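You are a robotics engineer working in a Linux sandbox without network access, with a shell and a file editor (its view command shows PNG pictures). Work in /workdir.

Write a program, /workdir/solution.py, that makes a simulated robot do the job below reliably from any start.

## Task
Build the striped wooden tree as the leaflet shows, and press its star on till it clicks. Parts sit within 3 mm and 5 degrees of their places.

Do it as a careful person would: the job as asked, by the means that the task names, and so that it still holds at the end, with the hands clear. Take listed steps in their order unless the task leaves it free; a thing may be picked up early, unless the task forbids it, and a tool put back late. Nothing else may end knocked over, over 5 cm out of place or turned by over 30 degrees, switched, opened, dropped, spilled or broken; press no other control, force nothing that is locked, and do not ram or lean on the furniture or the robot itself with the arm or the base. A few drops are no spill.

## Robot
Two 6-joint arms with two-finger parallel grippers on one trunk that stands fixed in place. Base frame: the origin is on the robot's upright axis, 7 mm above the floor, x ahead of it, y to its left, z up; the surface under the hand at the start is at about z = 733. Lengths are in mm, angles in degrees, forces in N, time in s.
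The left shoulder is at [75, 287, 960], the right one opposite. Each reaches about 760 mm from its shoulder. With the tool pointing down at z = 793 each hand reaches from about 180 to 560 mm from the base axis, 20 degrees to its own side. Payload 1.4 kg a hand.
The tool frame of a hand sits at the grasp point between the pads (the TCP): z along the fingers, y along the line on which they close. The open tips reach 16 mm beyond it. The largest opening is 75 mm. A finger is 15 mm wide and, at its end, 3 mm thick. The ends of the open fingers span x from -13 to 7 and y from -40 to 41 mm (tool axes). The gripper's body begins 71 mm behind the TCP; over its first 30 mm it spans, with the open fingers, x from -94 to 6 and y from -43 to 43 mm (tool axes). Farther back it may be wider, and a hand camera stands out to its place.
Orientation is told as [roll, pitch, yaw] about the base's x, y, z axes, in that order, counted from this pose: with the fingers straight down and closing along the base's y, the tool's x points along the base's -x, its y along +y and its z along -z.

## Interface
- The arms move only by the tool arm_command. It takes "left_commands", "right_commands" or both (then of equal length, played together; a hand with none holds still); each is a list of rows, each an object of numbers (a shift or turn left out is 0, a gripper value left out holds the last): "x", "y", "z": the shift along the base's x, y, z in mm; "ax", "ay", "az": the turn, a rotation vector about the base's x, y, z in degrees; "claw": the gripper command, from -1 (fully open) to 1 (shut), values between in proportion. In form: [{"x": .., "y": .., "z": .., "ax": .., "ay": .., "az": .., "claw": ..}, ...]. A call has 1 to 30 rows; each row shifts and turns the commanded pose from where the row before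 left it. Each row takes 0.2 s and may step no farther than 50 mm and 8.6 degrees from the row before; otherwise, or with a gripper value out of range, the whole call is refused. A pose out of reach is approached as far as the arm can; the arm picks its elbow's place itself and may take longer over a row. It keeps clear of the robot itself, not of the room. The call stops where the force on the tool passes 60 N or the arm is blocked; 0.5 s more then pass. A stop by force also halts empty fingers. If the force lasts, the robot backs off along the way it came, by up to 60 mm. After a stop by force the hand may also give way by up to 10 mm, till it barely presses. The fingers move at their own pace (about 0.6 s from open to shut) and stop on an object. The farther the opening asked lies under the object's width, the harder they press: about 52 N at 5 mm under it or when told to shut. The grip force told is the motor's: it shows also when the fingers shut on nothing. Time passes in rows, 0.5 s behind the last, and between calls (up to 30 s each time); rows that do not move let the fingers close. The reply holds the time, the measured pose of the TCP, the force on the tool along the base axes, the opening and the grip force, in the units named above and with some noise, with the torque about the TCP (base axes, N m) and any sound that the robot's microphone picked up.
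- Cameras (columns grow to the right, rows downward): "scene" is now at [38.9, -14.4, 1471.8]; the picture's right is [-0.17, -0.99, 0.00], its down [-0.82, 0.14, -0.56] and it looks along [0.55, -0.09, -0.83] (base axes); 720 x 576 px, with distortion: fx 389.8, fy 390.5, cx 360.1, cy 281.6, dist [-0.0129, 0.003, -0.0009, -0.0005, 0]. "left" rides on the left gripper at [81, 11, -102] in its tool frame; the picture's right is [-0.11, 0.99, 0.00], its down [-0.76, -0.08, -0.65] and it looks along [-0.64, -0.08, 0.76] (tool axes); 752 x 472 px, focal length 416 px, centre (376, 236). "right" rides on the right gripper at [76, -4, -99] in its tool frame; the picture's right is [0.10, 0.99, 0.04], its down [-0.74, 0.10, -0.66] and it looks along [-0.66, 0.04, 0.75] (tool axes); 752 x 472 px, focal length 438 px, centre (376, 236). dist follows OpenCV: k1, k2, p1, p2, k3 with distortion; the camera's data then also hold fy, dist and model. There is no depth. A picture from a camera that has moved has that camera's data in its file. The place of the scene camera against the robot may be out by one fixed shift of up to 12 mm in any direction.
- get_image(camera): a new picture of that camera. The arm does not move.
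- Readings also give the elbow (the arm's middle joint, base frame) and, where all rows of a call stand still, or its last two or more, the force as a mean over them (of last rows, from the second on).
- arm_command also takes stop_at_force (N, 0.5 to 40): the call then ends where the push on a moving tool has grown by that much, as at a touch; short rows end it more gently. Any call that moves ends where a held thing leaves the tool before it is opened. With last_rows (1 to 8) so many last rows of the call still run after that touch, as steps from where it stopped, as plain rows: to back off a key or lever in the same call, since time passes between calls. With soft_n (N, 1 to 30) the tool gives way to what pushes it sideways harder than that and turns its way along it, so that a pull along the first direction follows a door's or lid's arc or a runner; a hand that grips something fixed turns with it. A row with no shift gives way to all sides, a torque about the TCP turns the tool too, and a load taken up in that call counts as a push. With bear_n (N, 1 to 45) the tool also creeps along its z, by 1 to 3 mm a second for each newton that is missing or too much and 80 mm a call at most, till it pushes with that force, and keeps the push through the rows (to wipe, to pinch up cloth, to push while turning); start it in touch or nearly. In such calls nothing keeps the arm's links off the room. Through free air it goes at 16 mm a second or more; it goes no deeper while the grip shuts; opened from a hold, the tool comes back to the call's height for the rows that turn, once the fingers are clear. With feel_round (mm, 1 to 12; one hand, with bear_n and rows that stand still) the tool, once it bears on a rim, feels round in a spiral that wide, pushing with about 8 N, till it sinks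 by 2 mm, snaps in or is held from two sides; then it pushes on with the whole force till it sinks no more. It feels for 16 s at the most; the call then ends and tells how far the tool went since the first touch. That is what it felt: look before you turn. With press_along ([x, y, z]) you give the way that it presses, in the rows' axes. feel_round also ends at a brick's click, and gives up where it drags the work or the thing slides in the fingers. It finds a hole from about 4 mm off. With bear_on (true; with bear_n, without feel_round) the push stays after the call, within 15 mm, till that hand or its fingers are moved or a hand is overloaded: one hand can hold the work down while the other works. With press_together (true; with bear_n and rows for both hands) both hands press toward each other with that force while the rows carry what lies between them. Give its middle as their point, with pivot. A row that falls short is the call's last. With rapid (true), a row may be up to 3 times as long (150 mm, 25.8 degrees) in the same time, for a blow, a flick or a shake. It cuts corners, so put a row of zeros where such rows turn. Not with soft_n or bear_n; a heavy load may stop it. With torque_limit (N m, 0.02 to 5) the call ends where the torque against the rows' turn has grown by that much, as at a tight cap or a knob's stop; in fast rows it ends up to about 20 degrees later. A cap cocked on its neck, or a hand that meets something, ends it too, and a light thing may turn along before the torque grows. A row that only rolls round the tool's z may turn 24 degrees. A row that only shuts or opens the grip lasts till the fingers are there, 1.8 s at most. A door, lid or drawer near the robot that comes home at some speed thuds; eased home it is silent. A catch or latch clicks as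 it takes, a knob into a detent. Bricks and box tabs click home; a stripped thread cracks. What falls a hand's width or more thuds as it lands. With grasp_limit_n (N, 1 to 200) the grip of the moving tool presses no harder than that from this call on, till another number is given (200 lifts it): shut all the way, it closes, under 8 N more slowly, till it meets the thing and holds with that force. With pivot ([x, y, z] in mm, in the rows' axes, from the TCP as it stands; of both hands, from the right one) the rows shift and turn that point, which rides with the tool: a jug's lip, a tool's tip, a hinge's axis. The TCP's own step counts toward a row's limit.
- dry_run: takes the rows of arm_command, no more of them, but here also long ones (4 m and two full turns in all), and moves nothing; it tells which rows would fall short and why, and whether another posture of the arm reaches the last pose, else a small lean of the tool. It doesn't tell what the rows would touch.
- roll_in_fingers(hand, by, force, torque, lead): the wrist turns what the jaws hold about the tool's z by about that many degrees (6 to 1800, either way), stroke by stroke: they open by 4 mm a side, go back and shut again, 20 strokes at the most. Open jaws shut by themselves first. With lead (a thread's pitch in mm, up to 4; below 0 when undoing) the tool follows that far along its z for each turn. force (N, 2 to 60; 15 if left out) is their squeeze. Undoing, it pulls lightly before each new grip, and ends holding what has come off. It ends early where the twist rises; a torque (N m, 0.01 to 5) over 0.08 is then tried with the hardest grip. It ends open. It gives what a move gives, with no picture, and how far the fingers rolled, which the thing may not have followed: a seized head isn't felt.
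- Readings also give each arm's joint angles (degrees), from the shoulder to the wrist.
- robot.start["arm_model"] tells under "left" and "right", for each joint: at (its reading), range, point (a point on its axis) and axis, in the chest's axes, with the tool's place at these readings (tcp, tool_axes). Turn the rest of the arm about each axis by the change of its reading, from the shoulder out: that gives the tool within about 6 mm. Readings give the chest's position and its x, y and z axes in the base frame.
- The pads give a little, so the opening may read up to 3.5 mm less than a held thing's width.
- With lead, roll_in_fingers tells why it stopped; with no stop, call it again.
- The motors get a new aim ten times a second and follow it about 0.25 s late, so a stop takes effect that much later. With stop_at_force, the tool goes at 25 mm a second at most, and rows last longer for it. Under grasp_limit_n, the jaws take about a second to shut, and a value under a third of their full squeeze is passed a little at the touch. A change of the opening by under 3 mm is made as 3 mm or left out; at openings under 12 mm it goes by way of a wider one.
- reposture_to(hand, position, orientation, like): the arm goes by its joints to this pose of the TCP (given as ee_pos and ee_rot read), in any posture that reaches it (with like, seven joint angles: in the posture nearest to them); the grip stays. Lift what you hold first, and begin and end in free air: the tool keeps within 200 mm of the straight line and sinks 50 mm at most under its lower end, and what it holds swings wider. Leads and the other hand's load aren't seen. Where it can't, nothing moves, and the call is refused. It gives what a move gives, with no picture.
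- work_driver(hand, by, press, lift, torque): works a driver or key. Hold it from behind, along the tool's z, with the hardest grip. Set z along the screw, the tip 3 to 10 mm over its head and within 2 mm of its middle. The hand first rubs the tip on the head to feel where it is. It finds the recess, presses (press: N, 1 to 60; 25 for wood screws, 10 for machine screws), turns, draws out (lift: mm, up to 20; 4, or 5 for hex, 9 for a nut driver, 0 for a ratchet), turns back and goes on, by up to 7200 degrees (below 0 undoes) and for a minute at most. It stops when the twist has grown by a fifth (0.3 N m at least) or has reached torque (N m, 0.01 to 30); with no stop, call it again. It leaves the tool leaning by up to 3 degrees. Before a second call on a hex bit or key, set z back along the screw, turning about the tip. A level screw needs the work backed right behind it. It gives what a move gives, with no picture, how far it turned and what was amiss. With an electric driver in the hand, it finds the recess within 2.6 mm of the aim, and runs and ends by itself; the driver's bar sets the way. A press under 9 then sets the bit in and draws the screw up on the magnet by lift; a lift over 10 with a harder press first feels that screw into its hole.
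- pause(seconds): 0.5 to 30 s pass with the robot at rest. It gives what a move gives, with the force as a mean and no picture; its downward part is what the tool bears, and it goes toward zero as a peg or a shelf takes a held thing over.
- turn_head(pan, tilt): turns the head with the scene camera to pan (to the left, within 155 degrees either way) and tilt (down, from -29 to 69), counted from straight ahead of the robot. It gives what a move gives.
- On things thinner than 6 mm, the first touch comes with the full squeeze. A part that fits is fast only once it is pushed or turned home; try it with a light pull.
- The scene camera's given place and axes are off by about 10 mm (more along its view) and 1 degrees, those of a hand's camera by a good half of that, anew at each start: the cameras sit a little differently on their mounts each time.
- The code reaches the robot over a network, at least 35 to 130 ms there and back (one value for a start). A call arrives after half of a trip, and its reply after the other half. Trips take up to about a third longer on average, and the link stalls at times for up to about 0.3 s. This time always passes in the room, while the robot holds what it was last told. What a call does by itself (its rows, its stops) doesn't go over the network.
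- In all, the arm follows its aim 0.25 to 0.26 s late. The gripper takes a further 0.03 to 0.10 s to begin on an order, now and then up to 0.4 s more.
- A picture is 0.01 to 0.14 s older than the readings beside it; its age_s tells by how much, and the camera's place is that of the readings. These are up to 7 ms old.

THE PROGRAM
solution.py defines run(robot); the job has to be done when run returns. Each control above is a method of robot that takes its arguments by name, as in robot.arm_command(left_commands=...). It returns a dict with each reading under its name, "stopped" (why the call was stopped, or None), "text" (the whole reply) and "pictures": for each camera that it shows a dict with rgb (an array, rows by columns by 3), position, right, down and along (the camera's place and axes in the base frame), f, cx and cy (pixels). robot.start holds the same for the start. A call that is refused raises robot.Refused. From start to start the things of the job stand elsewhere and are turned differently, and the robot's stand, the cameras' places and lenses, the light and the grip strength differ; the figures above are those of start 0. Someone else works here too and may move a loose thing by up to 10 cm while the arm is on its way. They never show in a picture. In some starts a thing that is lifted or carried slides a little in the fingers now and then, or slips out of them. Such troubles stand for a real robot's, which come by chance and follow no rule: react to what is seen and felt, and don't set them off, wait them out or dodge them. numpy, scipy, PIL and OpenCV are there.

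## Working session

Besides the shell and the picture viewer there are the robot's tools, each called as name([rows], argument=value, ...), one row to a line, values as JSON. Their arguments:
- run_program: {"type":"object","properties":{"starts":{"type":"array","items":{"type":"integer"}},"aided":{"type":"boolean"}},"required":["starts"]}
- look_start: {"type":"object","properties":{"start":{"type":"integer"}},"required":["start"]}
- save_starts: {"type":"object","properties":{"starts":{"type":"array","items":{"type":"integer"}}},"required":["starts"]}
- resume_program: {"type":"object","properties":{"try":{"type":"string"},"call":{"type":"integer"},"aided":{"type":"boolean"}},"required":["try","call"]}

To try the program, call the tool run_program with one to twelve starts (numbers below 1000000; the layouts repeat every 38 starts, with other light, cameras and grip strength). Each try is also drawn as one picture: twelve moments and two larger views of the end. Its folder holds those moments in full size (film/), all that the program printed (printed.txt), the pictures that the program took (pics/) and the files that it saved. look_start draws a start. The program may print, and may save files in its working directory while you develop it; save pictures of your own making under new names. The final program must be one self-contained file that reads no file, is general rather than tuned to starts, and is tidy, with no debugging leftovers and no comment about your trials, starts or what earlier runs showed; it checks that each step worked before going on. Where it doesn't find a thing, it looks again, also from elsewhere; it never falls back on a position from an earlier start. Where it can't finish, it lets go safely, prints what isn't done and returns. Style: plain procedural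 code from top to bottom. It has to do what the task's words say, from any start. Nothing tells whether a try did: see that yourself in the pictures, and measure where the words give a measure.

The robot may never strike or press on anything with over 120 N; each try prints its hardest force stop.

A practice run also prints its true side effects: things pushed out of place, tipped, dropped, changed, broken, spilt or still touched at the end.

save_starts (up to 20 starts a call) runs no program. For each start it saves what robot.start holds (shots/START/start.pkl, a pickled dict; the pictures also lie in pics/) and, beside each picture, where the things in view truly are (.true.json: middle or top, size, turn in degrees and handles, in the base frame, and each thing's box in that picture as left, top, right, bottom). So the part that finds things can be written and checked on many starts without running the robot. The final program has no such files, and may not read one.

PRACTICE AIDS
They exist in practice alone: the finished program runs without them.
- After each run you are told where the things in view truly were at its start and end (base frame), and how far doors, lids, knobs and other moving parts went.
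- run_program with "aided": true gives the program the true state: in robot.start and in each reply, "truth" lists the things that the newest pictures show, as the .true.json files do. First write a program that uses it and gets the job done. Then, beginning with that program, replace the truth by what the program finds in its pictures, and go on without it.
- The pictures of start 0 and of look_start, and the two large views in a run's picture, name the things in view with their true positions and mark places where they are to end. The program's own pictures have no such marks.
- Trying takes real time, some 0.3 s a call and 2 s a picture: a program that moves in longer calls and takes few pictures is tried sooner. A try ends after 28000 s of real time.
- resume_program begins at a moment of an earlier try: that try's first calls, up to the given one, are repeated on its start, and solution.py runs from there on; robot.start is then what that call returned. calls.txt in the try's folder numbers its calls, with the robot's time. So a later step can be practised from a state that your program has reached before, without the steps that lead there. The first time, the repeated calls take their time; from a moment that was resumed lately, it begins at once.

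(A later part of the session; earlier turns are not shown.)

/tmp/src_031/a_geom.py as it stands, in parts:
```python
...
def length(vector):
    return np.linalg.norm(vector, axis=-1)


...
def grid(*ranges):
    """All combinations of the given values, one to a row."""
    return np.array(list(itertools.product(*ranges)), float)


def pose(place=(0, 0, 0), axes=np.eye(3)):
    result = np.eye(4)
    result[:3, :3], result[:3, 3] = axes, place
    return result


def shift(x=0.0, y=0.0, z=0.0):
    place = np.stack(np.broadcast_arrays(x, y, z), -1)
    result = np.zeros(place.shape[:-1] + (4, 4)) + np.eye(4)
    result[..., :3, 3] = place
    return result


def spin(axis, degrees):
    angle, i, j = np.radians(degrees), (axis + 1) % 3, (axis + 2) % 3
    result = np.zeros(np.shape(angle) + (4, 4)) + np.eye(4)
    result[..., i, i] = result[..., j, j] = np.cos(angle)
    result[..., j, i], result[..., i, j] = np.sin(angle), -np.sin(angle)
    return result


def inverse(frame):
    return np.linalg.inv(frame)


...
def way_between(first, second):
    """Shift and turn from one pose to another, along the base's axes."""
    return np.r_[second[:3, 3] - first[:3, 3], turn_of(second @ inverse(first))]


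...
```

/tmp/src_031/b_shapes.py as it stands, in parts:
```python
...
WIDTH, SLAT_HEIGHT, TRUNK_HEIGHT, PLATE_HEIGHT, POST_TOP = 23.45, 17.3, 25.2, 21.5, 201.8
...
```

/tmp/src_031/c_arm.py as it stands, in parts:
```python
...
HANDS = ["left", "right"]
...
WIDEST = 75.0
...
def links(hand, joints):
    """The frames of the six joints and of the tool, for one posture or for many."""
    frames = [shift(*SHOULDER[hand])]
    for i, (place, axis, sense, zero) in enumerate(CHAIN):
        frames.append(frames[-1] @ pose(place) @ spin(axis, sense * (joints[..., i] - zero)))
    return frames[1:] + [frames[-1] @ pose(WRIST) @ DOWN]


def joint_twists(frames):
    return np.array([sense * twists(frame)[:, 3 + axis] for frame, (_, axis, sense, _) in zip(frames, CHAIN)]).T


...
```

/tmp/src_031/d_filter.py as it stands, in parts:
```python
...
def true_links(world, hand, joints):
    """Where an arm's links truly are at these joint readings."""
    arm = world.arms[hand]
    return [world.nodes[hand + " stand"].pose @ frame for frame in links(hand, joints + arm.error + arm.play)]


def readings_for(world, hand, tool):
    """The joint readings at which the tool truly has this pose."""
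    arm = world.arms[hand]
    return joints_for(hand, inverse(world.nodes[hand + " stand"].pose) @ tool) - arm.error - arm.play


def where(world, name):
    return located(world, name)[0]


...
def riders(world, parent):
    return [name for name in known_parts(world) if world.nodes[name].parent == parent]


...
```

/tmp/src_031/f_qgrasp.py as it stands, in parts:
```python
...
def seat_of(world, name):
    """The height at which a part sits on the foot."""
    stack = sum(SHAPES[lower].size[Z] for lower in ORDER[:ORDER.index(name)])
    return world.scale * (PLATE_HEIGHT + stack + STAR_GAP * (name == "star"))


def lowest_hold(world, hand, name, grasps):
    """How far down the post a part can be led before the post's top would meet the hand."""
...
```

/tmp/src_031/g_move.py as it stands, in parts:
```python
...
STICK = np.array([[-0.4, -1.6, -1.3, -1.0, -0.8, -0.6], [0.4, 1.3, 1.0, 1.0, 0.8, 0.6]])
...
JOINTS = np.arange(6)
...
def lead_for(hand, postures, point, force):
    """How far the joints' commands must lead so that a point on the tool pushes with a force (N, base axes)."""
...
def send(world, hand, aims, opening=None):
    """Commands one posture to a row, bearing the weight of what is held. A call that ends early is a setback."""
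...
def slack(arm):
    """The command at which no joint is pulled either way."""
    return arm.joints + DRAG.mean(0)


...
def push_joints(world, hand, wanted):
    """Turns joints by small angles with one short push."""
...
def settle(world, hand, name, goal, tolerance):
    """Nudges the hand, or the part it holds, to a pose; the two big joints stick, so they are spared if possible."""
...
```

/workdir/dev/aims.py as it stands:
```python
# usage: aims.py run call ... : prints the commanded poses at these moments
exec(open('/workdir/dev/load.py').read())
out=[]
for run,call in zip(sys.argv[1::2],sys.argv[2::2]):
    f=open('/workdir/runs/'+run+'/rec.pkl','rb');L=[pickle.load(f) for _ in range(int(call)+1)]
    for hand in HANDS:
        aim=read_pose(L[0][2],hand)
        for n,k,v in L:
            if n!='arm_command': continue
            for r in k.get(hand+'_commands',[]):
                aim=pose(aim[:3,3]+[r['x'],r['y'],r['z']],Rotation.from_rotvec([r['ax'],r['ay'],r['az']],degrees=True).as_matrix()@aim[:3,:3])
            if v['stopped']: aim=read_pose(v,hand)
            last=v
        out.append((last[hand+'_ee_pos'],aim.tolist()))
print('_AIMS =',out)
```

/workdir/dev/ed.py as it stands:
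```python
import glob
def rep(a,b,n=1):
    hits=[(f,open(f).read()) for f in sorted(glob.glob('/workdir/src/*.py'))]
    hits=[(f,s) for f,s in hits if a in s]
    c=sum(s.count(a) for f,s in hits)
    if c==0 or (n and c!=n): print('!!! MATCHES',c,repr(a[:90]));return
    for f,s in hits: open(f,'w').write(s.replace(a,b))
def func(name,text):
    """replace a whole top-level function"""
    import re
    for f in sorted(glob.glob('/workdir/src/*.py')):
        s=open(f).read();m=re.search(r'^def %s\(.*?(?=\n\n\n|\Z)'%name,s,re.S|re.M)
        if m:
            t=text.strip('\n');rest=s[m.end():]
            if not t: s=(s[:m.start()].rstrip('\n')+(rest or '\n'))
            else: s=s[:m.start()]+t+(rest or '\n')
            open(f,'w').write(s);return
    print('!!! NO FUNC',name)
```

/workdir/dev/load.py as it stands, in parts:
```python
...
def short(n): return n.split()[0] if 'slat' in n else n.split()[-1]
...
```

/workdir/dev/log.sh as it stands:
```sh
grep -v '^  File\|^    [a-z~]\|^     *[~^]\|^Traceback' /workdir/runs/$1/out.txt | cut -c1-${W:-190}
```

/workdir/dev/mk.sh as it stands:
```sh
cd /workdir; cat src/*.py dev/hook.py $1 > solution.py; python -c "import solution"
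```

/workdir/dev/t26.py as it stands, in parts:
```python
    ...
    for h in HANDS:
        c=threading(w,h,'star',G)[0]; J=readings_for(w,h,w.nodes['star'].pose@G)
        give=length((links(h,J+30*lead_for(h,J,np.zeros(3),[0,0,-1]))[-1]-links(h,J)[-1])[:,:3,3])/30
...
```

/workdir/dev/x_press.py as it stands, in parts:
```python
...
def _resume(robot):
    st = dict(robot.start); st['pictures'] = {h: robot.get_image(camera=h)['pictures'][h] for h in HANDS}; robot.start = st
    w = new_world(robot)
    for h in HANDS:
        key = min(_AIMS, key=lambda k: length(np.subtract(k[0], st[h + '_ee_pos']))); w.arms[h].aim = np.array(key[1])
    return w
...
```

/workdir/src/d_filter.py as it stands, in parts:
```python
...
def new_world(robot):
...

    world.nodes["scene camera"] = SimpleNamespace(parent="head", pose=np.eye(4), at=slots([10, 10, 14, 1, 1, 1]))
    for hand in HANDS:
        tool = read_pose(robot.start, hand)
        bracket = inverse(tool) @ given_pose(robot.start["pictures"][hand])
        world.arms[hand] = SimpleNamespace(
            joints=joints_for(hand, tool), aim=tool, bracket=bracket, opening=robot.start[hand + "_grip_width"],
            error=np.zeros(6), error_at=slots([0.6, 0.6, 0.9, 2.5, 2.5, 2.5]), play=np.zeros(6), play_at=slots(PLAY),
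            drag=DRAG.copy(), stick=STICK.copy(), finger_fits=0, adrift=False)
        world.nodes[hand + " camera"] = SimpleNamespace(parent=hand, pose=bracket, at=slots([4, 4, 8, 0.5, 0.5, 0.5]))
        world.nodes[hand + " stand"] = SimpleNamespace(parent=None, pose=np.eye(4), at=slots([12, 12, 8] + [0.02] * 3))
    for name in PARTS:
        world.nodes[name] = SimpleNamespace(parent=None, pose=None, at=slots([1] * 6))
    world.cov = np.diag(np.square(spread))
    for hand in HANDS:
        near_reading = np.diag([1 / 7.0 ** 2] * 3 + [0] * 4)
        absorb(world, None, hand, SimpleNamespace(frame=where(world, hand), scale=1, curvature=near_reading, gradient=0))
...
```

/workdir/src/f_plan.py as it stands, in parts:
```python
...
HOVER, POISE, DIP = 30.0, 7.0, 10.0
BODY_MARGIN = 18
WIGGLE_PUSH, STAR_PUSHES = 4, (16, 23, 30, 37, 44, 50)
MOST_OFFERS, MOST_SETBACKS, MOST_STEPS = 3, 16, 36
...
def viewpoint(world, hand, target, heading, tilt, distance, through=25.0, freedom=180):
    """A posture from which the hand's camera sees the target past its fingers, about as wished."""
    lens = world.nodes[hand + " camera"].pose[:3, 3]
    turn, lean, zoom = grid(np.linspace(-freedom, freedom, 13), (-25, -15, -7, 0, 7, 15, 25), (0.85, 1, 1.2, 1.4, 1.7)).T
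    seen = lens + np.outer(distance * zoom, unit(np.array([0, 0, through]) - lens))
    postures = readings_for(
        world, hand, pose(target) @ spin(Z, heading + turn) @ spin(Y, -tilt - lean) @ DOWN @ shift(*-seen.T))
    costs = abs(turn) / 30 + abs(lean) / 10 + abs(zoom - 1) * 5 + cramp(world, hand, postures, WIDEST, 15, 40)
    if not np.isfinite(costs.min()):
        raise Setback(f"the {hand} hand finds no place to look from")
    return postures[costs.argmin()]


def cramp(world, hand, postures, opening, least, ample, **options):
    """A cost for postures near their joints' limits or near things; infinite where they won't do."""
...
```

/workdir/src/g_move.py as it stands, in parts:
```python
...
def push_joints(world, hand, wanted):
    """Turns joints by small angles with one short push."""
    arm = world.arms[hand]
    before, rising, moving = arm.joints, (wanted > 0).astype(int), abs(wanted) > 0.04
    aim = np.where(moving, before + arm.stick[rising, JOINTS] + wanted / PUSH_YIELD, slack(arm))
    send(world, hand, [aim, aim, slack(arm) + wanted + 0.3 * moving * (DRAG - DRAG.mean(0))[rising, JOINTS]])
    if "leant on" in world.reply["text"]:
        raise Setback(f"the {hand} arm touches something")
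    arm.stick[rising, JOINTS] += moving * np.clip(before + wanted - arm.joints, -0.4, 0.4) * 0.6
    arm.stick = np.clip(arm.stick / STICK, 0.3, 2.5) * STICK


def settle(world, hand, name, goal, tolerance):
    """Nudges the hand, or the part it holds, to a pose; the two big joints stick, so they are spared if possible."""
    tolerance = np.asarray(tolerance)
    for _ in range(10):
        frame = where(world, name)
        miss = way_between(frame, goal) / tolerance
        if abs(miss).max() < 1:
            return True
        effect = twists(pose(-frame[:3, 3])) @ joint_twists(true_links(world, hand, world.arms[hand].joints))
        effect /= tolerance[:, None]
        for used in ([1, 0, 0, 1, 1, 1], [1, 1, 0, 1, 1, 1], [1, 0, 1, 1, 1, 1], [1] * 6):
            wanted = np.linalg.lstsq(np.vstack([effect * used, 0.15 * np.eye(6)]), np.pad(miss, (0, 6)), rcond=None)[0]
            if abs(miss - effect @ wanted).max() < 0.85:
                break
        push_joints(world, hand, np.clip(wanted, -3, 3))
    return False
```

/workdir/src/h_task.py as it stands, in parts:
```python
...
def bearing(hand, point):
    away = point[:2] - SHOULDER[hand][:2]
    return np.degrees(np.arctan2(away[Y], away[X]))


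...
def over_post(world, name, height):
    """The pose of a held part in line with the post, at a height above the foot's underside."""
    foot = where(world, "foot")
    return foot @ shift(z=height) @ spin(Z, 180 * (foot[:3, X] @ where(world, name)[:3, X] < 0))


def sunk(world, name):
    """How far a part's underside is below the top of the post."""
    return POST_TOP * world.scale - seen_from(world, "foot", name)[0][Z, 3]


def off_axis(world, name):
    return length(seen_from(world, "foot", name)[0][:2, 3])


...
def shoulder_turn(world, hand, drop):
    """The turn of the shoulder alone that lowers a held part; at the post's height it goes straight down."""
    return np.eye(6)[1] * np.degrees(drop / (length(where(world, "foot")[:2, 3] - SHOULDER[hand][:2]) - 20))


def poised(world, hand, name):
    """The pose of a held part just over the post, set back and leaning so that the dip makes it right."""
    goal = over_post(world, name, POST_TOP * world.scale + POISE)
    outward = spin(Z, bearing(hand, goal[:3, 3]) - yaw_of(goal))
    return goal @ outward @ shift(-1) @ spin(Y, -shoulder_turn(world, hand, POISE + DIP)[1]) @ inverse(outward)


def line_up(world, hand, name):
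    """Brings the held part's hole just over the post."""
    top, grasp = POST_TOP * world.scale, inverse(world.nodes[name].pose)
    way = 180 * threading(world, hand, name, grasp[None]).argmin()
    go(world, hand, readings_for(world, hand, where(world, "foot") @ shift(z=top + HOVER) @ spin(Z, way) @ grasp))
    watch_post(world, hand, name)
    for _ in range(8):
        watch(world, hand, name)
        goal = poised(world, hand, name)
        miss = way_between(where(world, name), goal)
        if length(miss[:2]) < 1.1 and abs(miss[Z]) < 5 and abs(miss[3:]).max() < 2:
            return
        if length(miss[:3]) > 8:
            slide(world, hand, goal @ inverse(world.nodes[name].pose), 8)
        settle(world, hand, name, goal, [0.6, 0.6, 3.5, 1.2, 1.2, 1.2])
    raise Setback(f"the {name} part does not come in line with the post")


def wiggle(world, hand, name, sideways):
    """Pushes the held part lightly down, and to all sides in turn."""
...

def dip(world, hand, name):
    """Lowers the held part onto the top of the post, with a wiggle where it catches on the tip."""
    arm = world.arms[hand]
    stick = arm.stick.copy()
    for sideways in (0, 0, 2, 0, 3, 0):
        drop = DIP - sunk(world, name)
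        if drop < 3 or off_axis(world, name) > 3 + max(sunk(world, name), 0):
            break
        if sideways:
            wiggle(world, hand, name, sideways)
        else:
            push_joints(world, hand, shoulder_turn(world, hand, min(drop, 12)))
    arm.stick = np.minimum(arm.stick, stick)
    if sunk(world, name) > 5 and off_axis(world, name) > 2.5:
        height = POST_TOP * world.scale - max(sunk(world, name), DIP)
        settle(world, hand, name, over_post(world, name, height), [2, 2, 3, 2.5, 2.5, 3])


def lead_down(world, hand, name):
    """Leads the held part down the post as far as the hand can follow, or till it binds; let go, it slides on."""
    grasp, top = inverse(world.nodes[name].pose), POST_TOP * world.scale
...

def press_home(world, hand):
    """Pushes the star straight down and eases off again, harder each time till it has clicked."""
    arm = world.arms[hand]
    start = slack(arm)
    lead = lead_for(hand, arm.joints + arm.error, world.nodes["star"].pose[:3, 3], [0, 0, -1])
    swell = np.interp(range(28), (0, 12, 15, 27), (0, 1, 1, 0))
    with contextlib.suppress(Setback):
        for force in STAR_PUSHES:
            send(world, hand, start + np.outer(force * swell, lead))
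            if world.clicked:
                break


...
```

resume_program(try="031_start289", call=442)

```text
start 289: the program ran to its end; ended at 786 s after 6 calls; force stops 0; side effects: st star is still touched; picture: runs/034_start289/film.png
truly, at the start (base frame, mm): tree foot middle [593.0, -29.0, 850.0], turned -82.0 degrees; tree trunk middle [405.0, -39.0, 761.0], turned -116.0 degrees; green tree slat middle [503.0, 228.0, 757.0], turned 104.0 degrees; red tree slat middle [571.0, -162.0, 757.0], turned -44.0 degrees; teal tree slat middle [495.0, -364.0, 757.0], turned -127.0 degrees; orange tree slat middle [364.0, 40.0, 757.0], turned -120.0 degrees; cream tree slat middle [586.0, 174.0, 757.0], turned -87.0 degrees; purple tree slat middle [327.0, -260.0, 757.0], turned 89.0 degrees; blue tree slat middle [439.0, 169.0, 757.0], turned -31.0 degrees; pink tree slat middle [622.0, -292.0, 756.0], turned 150.0 degrees; tree star middle [386.0, -142.0, 782.0], turned 88.0 degrees; tree parts board middle [474.0, -47.0, 750.0], turned -92.0 degrees
truly, at the end (base frame, mm): tree foot middle [506.0, 65.0, 864.0], turned -145.0 degrees; tree trunk middle [490.0, 54.0, 801.0], turned -145.0 degrees; green tree slat middle [495.0, 57.0, 822.0], turned -145.0 degrees; red tree slat middle [500.0, 61.0, 838.0], turned 35.0 degrees; teal tree slat middle [504.0, 64.0, 855.0], turned -145.0 degrees; orange tree slat middle [509.0, 67.0, 872.0], turned -145.0 degrees; cream tree slat middle [513.0, 70.0, 889.0], turned 36.0 degrees; purple tree slat middle [518.0, 73.0, 906.0], turned 36.0 degrees; blue tree slat middle [522.0, 77.0, 923.0], turned 36.0 degrees; pink tree slat middle [527.0, 80.0, 940.0], turned -145.0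 degrees; tree star middle [538.0, 87.0, 981.0], turned 35.0 degrees; tree parts board middle [474.0, -47.0, 750.0], turned -92.0 degrees; tree leaflet middle [796.0, 42.0, 875.0], turned -94.0 degrees; painted t-shirt middle [679.0, 516.0, 774.0], its own corners (two of the hem, then the upper outer ends) [[759.0, 517.0, 744.0], [686.0, 512.0, 744.0], [634.0, 616.0, 743.0], [731.0, 437.0, 743.0]], the middle of its top edge [597.0, 542.0, 747.0], 20% lying open
[ -5  -1 -20   0   1] F[-4 -2 27] None |[ 14  14 -20   4  -4] F[-5 -4 28] snap |[ 57  42  -4  13 -18] F[-3 -3  3] None row 10 (right hand): the arm was blocke|
```

```bash
cd /workdir && sed -n 1,7p dev/x_wig.py > dev/x_press.py; cat >> dev/x_press.py <<'EOF'
def _run(robot):
    w = _resume(robot); h = min(HANDS, key=lambda h: w.arms[h].opening); arm = w.arms[h]; T0 = where(w, h)
    point = inverse(T0)[:3, :3] @ [0, 0, -41]; w.offered = 'star'; start = slack(arm); J = arm.joints; s = ''
    lead = lead_for(h, J, point, [0, 0, -1])
    for n in (37, 44, 52):
        try: send(w, h, start + np.outer(np.interp(range(24), (0, 8, 10, 12, 14, 23), (0, 20, n, n, 20, 0)), lead))
        except Setback: pass
        s += '%s %s %s|' % (way_between(T0, where(w, h))[:5].round().astype(int), w.reply.get('heard'), (w.reply['stopped'] or '')[11:50] + ('OUT' if 'out of reach' in w.reply['text'] else ''))
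    print(s)
EOF
python dev/aims.py 031_start289 442 >> dev/x_press.py; sh dev/mk.sh dev/x_press.py
```

```text
(no output)
```

resume_program(try="031_start289", call=442)

```text
start 289: the program ran to its end; ended at 784 s after 5 calls; force stops 0; side effects: st star is still touched; picture: runs/035_start289/film.png
truly, at the start (base frame, mm): tree foot middle [593.0, -29.0, 850.0], turned -82.0 degrees; tree trunk middle [405.0, -39.0, 761.0], turned -116.0 degrees; green tree slat middle [503.0, 228.0, 757.0], turned 104.0 degrees; red tree slat middle [571.0, -162.0, 757.0], turned -44.0 degrees; teal tree slat middle [495.0, -364.0, 757.0], turned -127.0 degrees; orange tree slat middle [364.0, 40.0, 757.0], turned -120.0 degrees; cream tree slat middle [586.0, 174.0, 757.0], turned -87.0 degrees; purple tree slat middle [327.0, -260.0, 757.0], turned 89.0 degrees; blue tree slat middle [439.0, 169.0, 757.0], turned -31.0 degrees; pink tree slat middle [622.0, -292.0, 756.0], turned 150.0 degrees; tree star middle [386.0, -142.0, 782.0], turned 88.0 degrees; tree parts board middle [474.0, -47.0, 750.0], turned -92.0 degrees
truly, at the end (base frame, mm): tree foot middle [477.0, 44.0, 851.0], turned -144.0 degrees; tree trunk middle [477.0, 44.0, 785.0], turned -144.0 degrees; green tree slat middle [477.0, 44.0, 807.0], turned -144.0 degrees; red tree slat middle [477.0, 44.0, 824.0], turned 36.0 degrees; teal tree slat middle [477.0, 44.0, 842.0], turned -144.0 degrees; orange tree slat middle [477.0, 44.0, 860.0], turned -144.0 degrees; cream tree slat middle [477.0, 44.0, 878.0], turned 36.0 degrees; purple tree slat middle [477.0, 44.0, 895.0], turned 36.0 degrees; blue tree slat middle [477.0, 44.0, 913.0], turned 36.0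 degrees; pink tree slat middle [477.0, 43.0, 931.0], turned -145.0 degrees; tree star middle [477.0, 43.0, 975.0], turned 35.0 degrees; tree parts board middle [474.0, -47.0, 750.0], turned -92.0 degrees; tree leaflet middle [796.0, 42.0, 875.0], turned -94.0 degrees; painted t-shirt middle [679.0, 516.0, 774.0], its own corners (two of the hem, then the upper outer ends) [[759.0, 517.0, 744.0], [686.0, 512.0, 744.0], [634.0, 616.0, 743.0], [731.0, 437.0, 743.0]], the middle of its top edge [597.0, 542.0, 747.0], 20% lying open
[-3 -1 -7 -1  1] None row 15 (right hand): the arm was blocke|[-3  0 -7 -1  1] snap row 16 (right hand): the arm was blocke|[-4 -1 -8 -2  2] None row 15 (right hand): the arm was blocke|
```

```bash
cd /workdir && cat > /tmp/e.py <<'EOF'
exec(open('/workdir/dev/ed.py').read())
rep("WIGGLE_PUSH, STAR_PUSHES = 4, (16, 23, 30, 37, 44, 50)","STAR_PUSHES = (18, 25, 32, 39, 46, 52, 57)")
func('press_home','''def press_home(world, hand):
    """Gives the star short, straight pushes, each firmer than the last, till it has clicked."""
    arm = world.arms[hand]
    start = slack(arm)
    lead = lead_for(hand, arm.joints + arm.error, world.nodes["star"].pose[:3, 3], [0, 0, -1])
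    for peak in STAR_PUSHES:
        forces = np.interp(range(24), (0, 8, 10, 12, 14, 23), (0, STAR_PUSHES[0], peak, peak, STAR_PUSHES[0], 0))
        with contextlib.suppress(Setback):
            send(world, hand, start + np.outer(forces, lead))
        if world.clicked or arm.opening < 2:
            break
''')
func('threading','''def softness(hand, postures):
    """How far the tool's command has to lead for each newton with which it pushes down."""
    pushing = postures + lead_for(hand, postures, (0, 0, 0), (0, 0, -1))
    return length((links(hand, pushing)[-1] - links(hand, postures)[-1])[:, :3, 3])


def threading(world, hand, name, grasps):
    """For each way round and each grasp, the cost of leading the part down the post, and of pressing the star."""
    low = lowest_hold(world, hand, name, grasps)
    costs = np.tile(((low - seat_of(world, name)) / 25) ** 1.5, (2, 1))
    for way, height in itertools.product((0, 1), (POST_TOP * world.scale + HOVER, low)):
        postures = readings_for(world, hand, where(world, "foot") @ shift(z=height) @ spin(Z, 180 * way) @ grasps)
        costs[way] += cramp(world, hand, postures, 45, 2, 8, ignored=["foot", name] + riders(world, "foot"), both_arms=False)
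        if name == "star":
            costs[way] += 0.6 * np.maximum(softness(hand, postures) - 4.5, 0)
    return np.where((grasps[:, Z, Z] < -0.4) & (abs(grasps[:, Z, Y]) < 0.1), costs, np.inf)
''')
# soft freedom of viewpoints
rep("grid(np.linspace(-freedom, freedom, 13), (-25,","grid(range(-180, 180, 12), (-25,")
rep("""cramp(world, hand, postures, WIDEST, 15, 40)
""","""cramp(world, hand, postures, WIDEST, 15, 40)
    costs += np.maximum(abs(turn) - freedom, 0) / 3
""")
# stick as a factor
rep("stick=STICK.copy()","stickiness=np.ones((2, 6))")
rep("before + arm.stick[rising, JOINTS] + wanted","before + (STICK * arm.stickiness)[rising, JOINTS] + wanted")
rep("""    arm.stick[rising, JOINTS] += moving * np.clip(before + wanted - arm.joints, -0.4, 0.4) * 0.6
    arm.stick = np.clip(arm.stick / STICK, 0.3, 2.5) * STICK""","""    short = np.zeros((2, 6))
    short[rising, JOINTS] = moving * np.clip(before + wanted - arm.joints, -0.4, 0.4)
    arm.stickiness = np.clip(arm.stickiness + 0.6 * short / STICK, 0.3, 2.5)""")
rep("""    tolerance = np.asarray(tolerance)
    for _ in range(10):""","""    arm, tolerance = world.arms[hand], np.asarray(tolerance)
    stickiness = arm.stickiness
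    for _ in range(10):""")
rep("joint_twists(true_links(world, hand, world.arms[hand].joints))\n        effect /=","joint_twists(true_links(world, hand, arm.joints))\n        effect /=")
rep("""        push_joints(world, hand, np.clip(wanted, -3, 3))
    return False""","""        push_joints(world, hand, np.clip(wanted, -3, 3))
    arm.stickiness = np.minimum(arm.stickiness, stickiness + 0.25)  # something other than friction may be in the way
    return False""")
func('wiggle','''def wiggle(world, hand, name, force):
    """Pushes the held part lightly down, and to all sides in turn."""
    arm = world.arms[hand]
    angles = np.radians(bearing(hand, where(world, name)[:3, 3]) + 180 + np.r_[0, range(0, 361, 45)])
    ways = np.vstack([np.c_[np.cos(angles) / 2, np.sin(angles) / 2, -np.ones(len(angles))], [0, 0, -1], [0, 0, 0]])
    send(world, hand, slack(arm) + lead_for(hand, arm.joints, world.nodes[name].pose[:3, 3], force * ways))
''')
func('dip','''def dip(world, hand, name):
    """Lowers the held part onto the top of the post, with a wiggle where it catches on the tip."""
    arm = world.arms[hand]
    stickiness, forces, caught = arm.stickiness, [3, 4, 5], False
    for _ in range(7):
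        depth = sunk(world, name)
        if depth > DIP - 3 or off_axis(world, name) > 7 + max(depth, 0):
            break
        if caught and forces:
            wiggle(world, hand, name, forces.pop(0))
            caught = False
        else:
            drop = min(DIP - depth, 11)
            push_joints(world, hand, shoulder_turn(world, hand, drop))
            caught = sunk(world, name) > -2 and (sunk(world, name) < depth + drop / 2 or off_axis(world, name) > 2.5)
    arm.stickiness = np.minimum(arm.stickiness, stickiness + 0.1)
    if sunk(world, name) > 5 and off_axis(world, name) > 2.5:
        height = POST_TOP * world.scale - max(sunk(world, name), DIP)
        settle(world, hand, name, over_post(world, name, height), [2, 2, 3, 2.5, 2.5, 3])
''')
rep("@ outward @ shift(-1) @","@ outward @ shift(-0.6) @")
rep("if length(miss[:2]) < 1.1 and","if length(miss[:2]) < (0.7 if world.offers > 1 else 1) and")
EOF
python /tmp/e.py; sh dev/mk.sh; W=130 sh dev/log.sh 031_start298 | awk '($1>=283 && $1<=326)||($1>=445 && $1<=470)' | grep -v "settled\|fingers" | head -80;  W=130 sh dev/log.sh 031_start299 | awk '($1>=183 && $1<=210)' | grep -v "settled\|fingers" | head -40
```

```text
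 286   526 look scene 11  
 286   526 make_way cream
 286   526  move cream
 286   526  drag cream
 286   526   approach left cream
 289   537    look left 8  
 292   541    look left 4  
 293   544    slid [ 1.7  0.2  2.2 -0.1 -0.2  0.2] F [0.8, 0.7, 0.1]
 294   544    look left 2  
 297   548   slid [ 8.8 -3.3 12.8 -0.2 -1.5  0.1] F [-0.8, 0.3, 9.8]
 299   557   slid [11.1 -8.1  2.4 -1.3 -2.2 -0.6] F [2.7, -1.7, 0.7]
 300   559   forget cream
 304   568 look scene 10  
 304   568 search scene cream True (array([546.3, 105.7, 739. ]), 77, 3)
 304   568 make_way cream
 304   568  move cream
 304   568   approach left cream
 306   578    forget cream
 307   578    look left 5  
 307   578    search left cream True (array([550.2, 110.6, 735.2]), 79, 0)
 310   583    look left 8  
 311   586    slid [ 0.8  2.3 -1.3  0.1  0.3 -0. ] F [0.1, -0.3, 0.5]
 312   586    look left 4  
 323   599    SETBACK the left arm can't reach that far
 325   600 look scene 11 cream:1.00/1 inhand [-27.2  -0.1  42.5]
 325   600 put_down left cream
 449   815 look scene 11  
 449   815 make_way pink
 449   815  move pink
 449   815   approach right pink
 451   822    forget pink
 452   822    look right 0  
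 452   822    search right pink True (array([ 183.9, -239.4,  754.2]), 3, 161)
 452   822    SETBACK the pink part lies elsewhere than was thought
 454   826 look scene 11  
 454   826 make_way pink
 454   826  move pink
 454   826  drag pink
 454   826   approach right pink
 457   833    look right 2  
 461   839    look right 3 !pink:0.33/12 
 461   839    search right pink True (array([ 186.3, -239.6,  740.6]), 2, 1)
 461   839    SETBACK the pink part lies elsewhere than was thought
 464   846 look scene 11  
 464   846 make_way pink
 464   846  move pink
 464   846   approach right pink
 467   854    look right 1  
 184   347 look scene 10 !trunk:0.37/0 
 184   347 approach right teal
 187   352  look right 5  
 190   358  look right 4 !teal:0.02/0 
 190   358  search right teal True (array([ 446.7, -381.8,  767.5]), 171, 179)
 190   358  SETBACK the teal part lies elsewhere than was thought
 193   364 look scene 10 !trunk:0.40/0 
 193   364 make_way teal
 193   364  move teal
 193   364  drag teal
 193   364   approach right teal
 196   371    look right 1  
 199   375    look right 0 !teal:0.07/3 
 199   375    search right teal True (array([ 459. , -388.1,  748.5]), 171, 1)
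 199   375    SETBACK the teal part lies elsewhere than was thought
 202   382 look scene 10 !trunk:0.37/0 
 202   382 approach right teal
 205   386  look right 1  
 208   392  look right 1  
 209   396  slid [-0.9 -0.  -0.4 -0.   0.4 -0.1] F [-0.8, 0.2, 0.9]
 210   396  look right 1  
```

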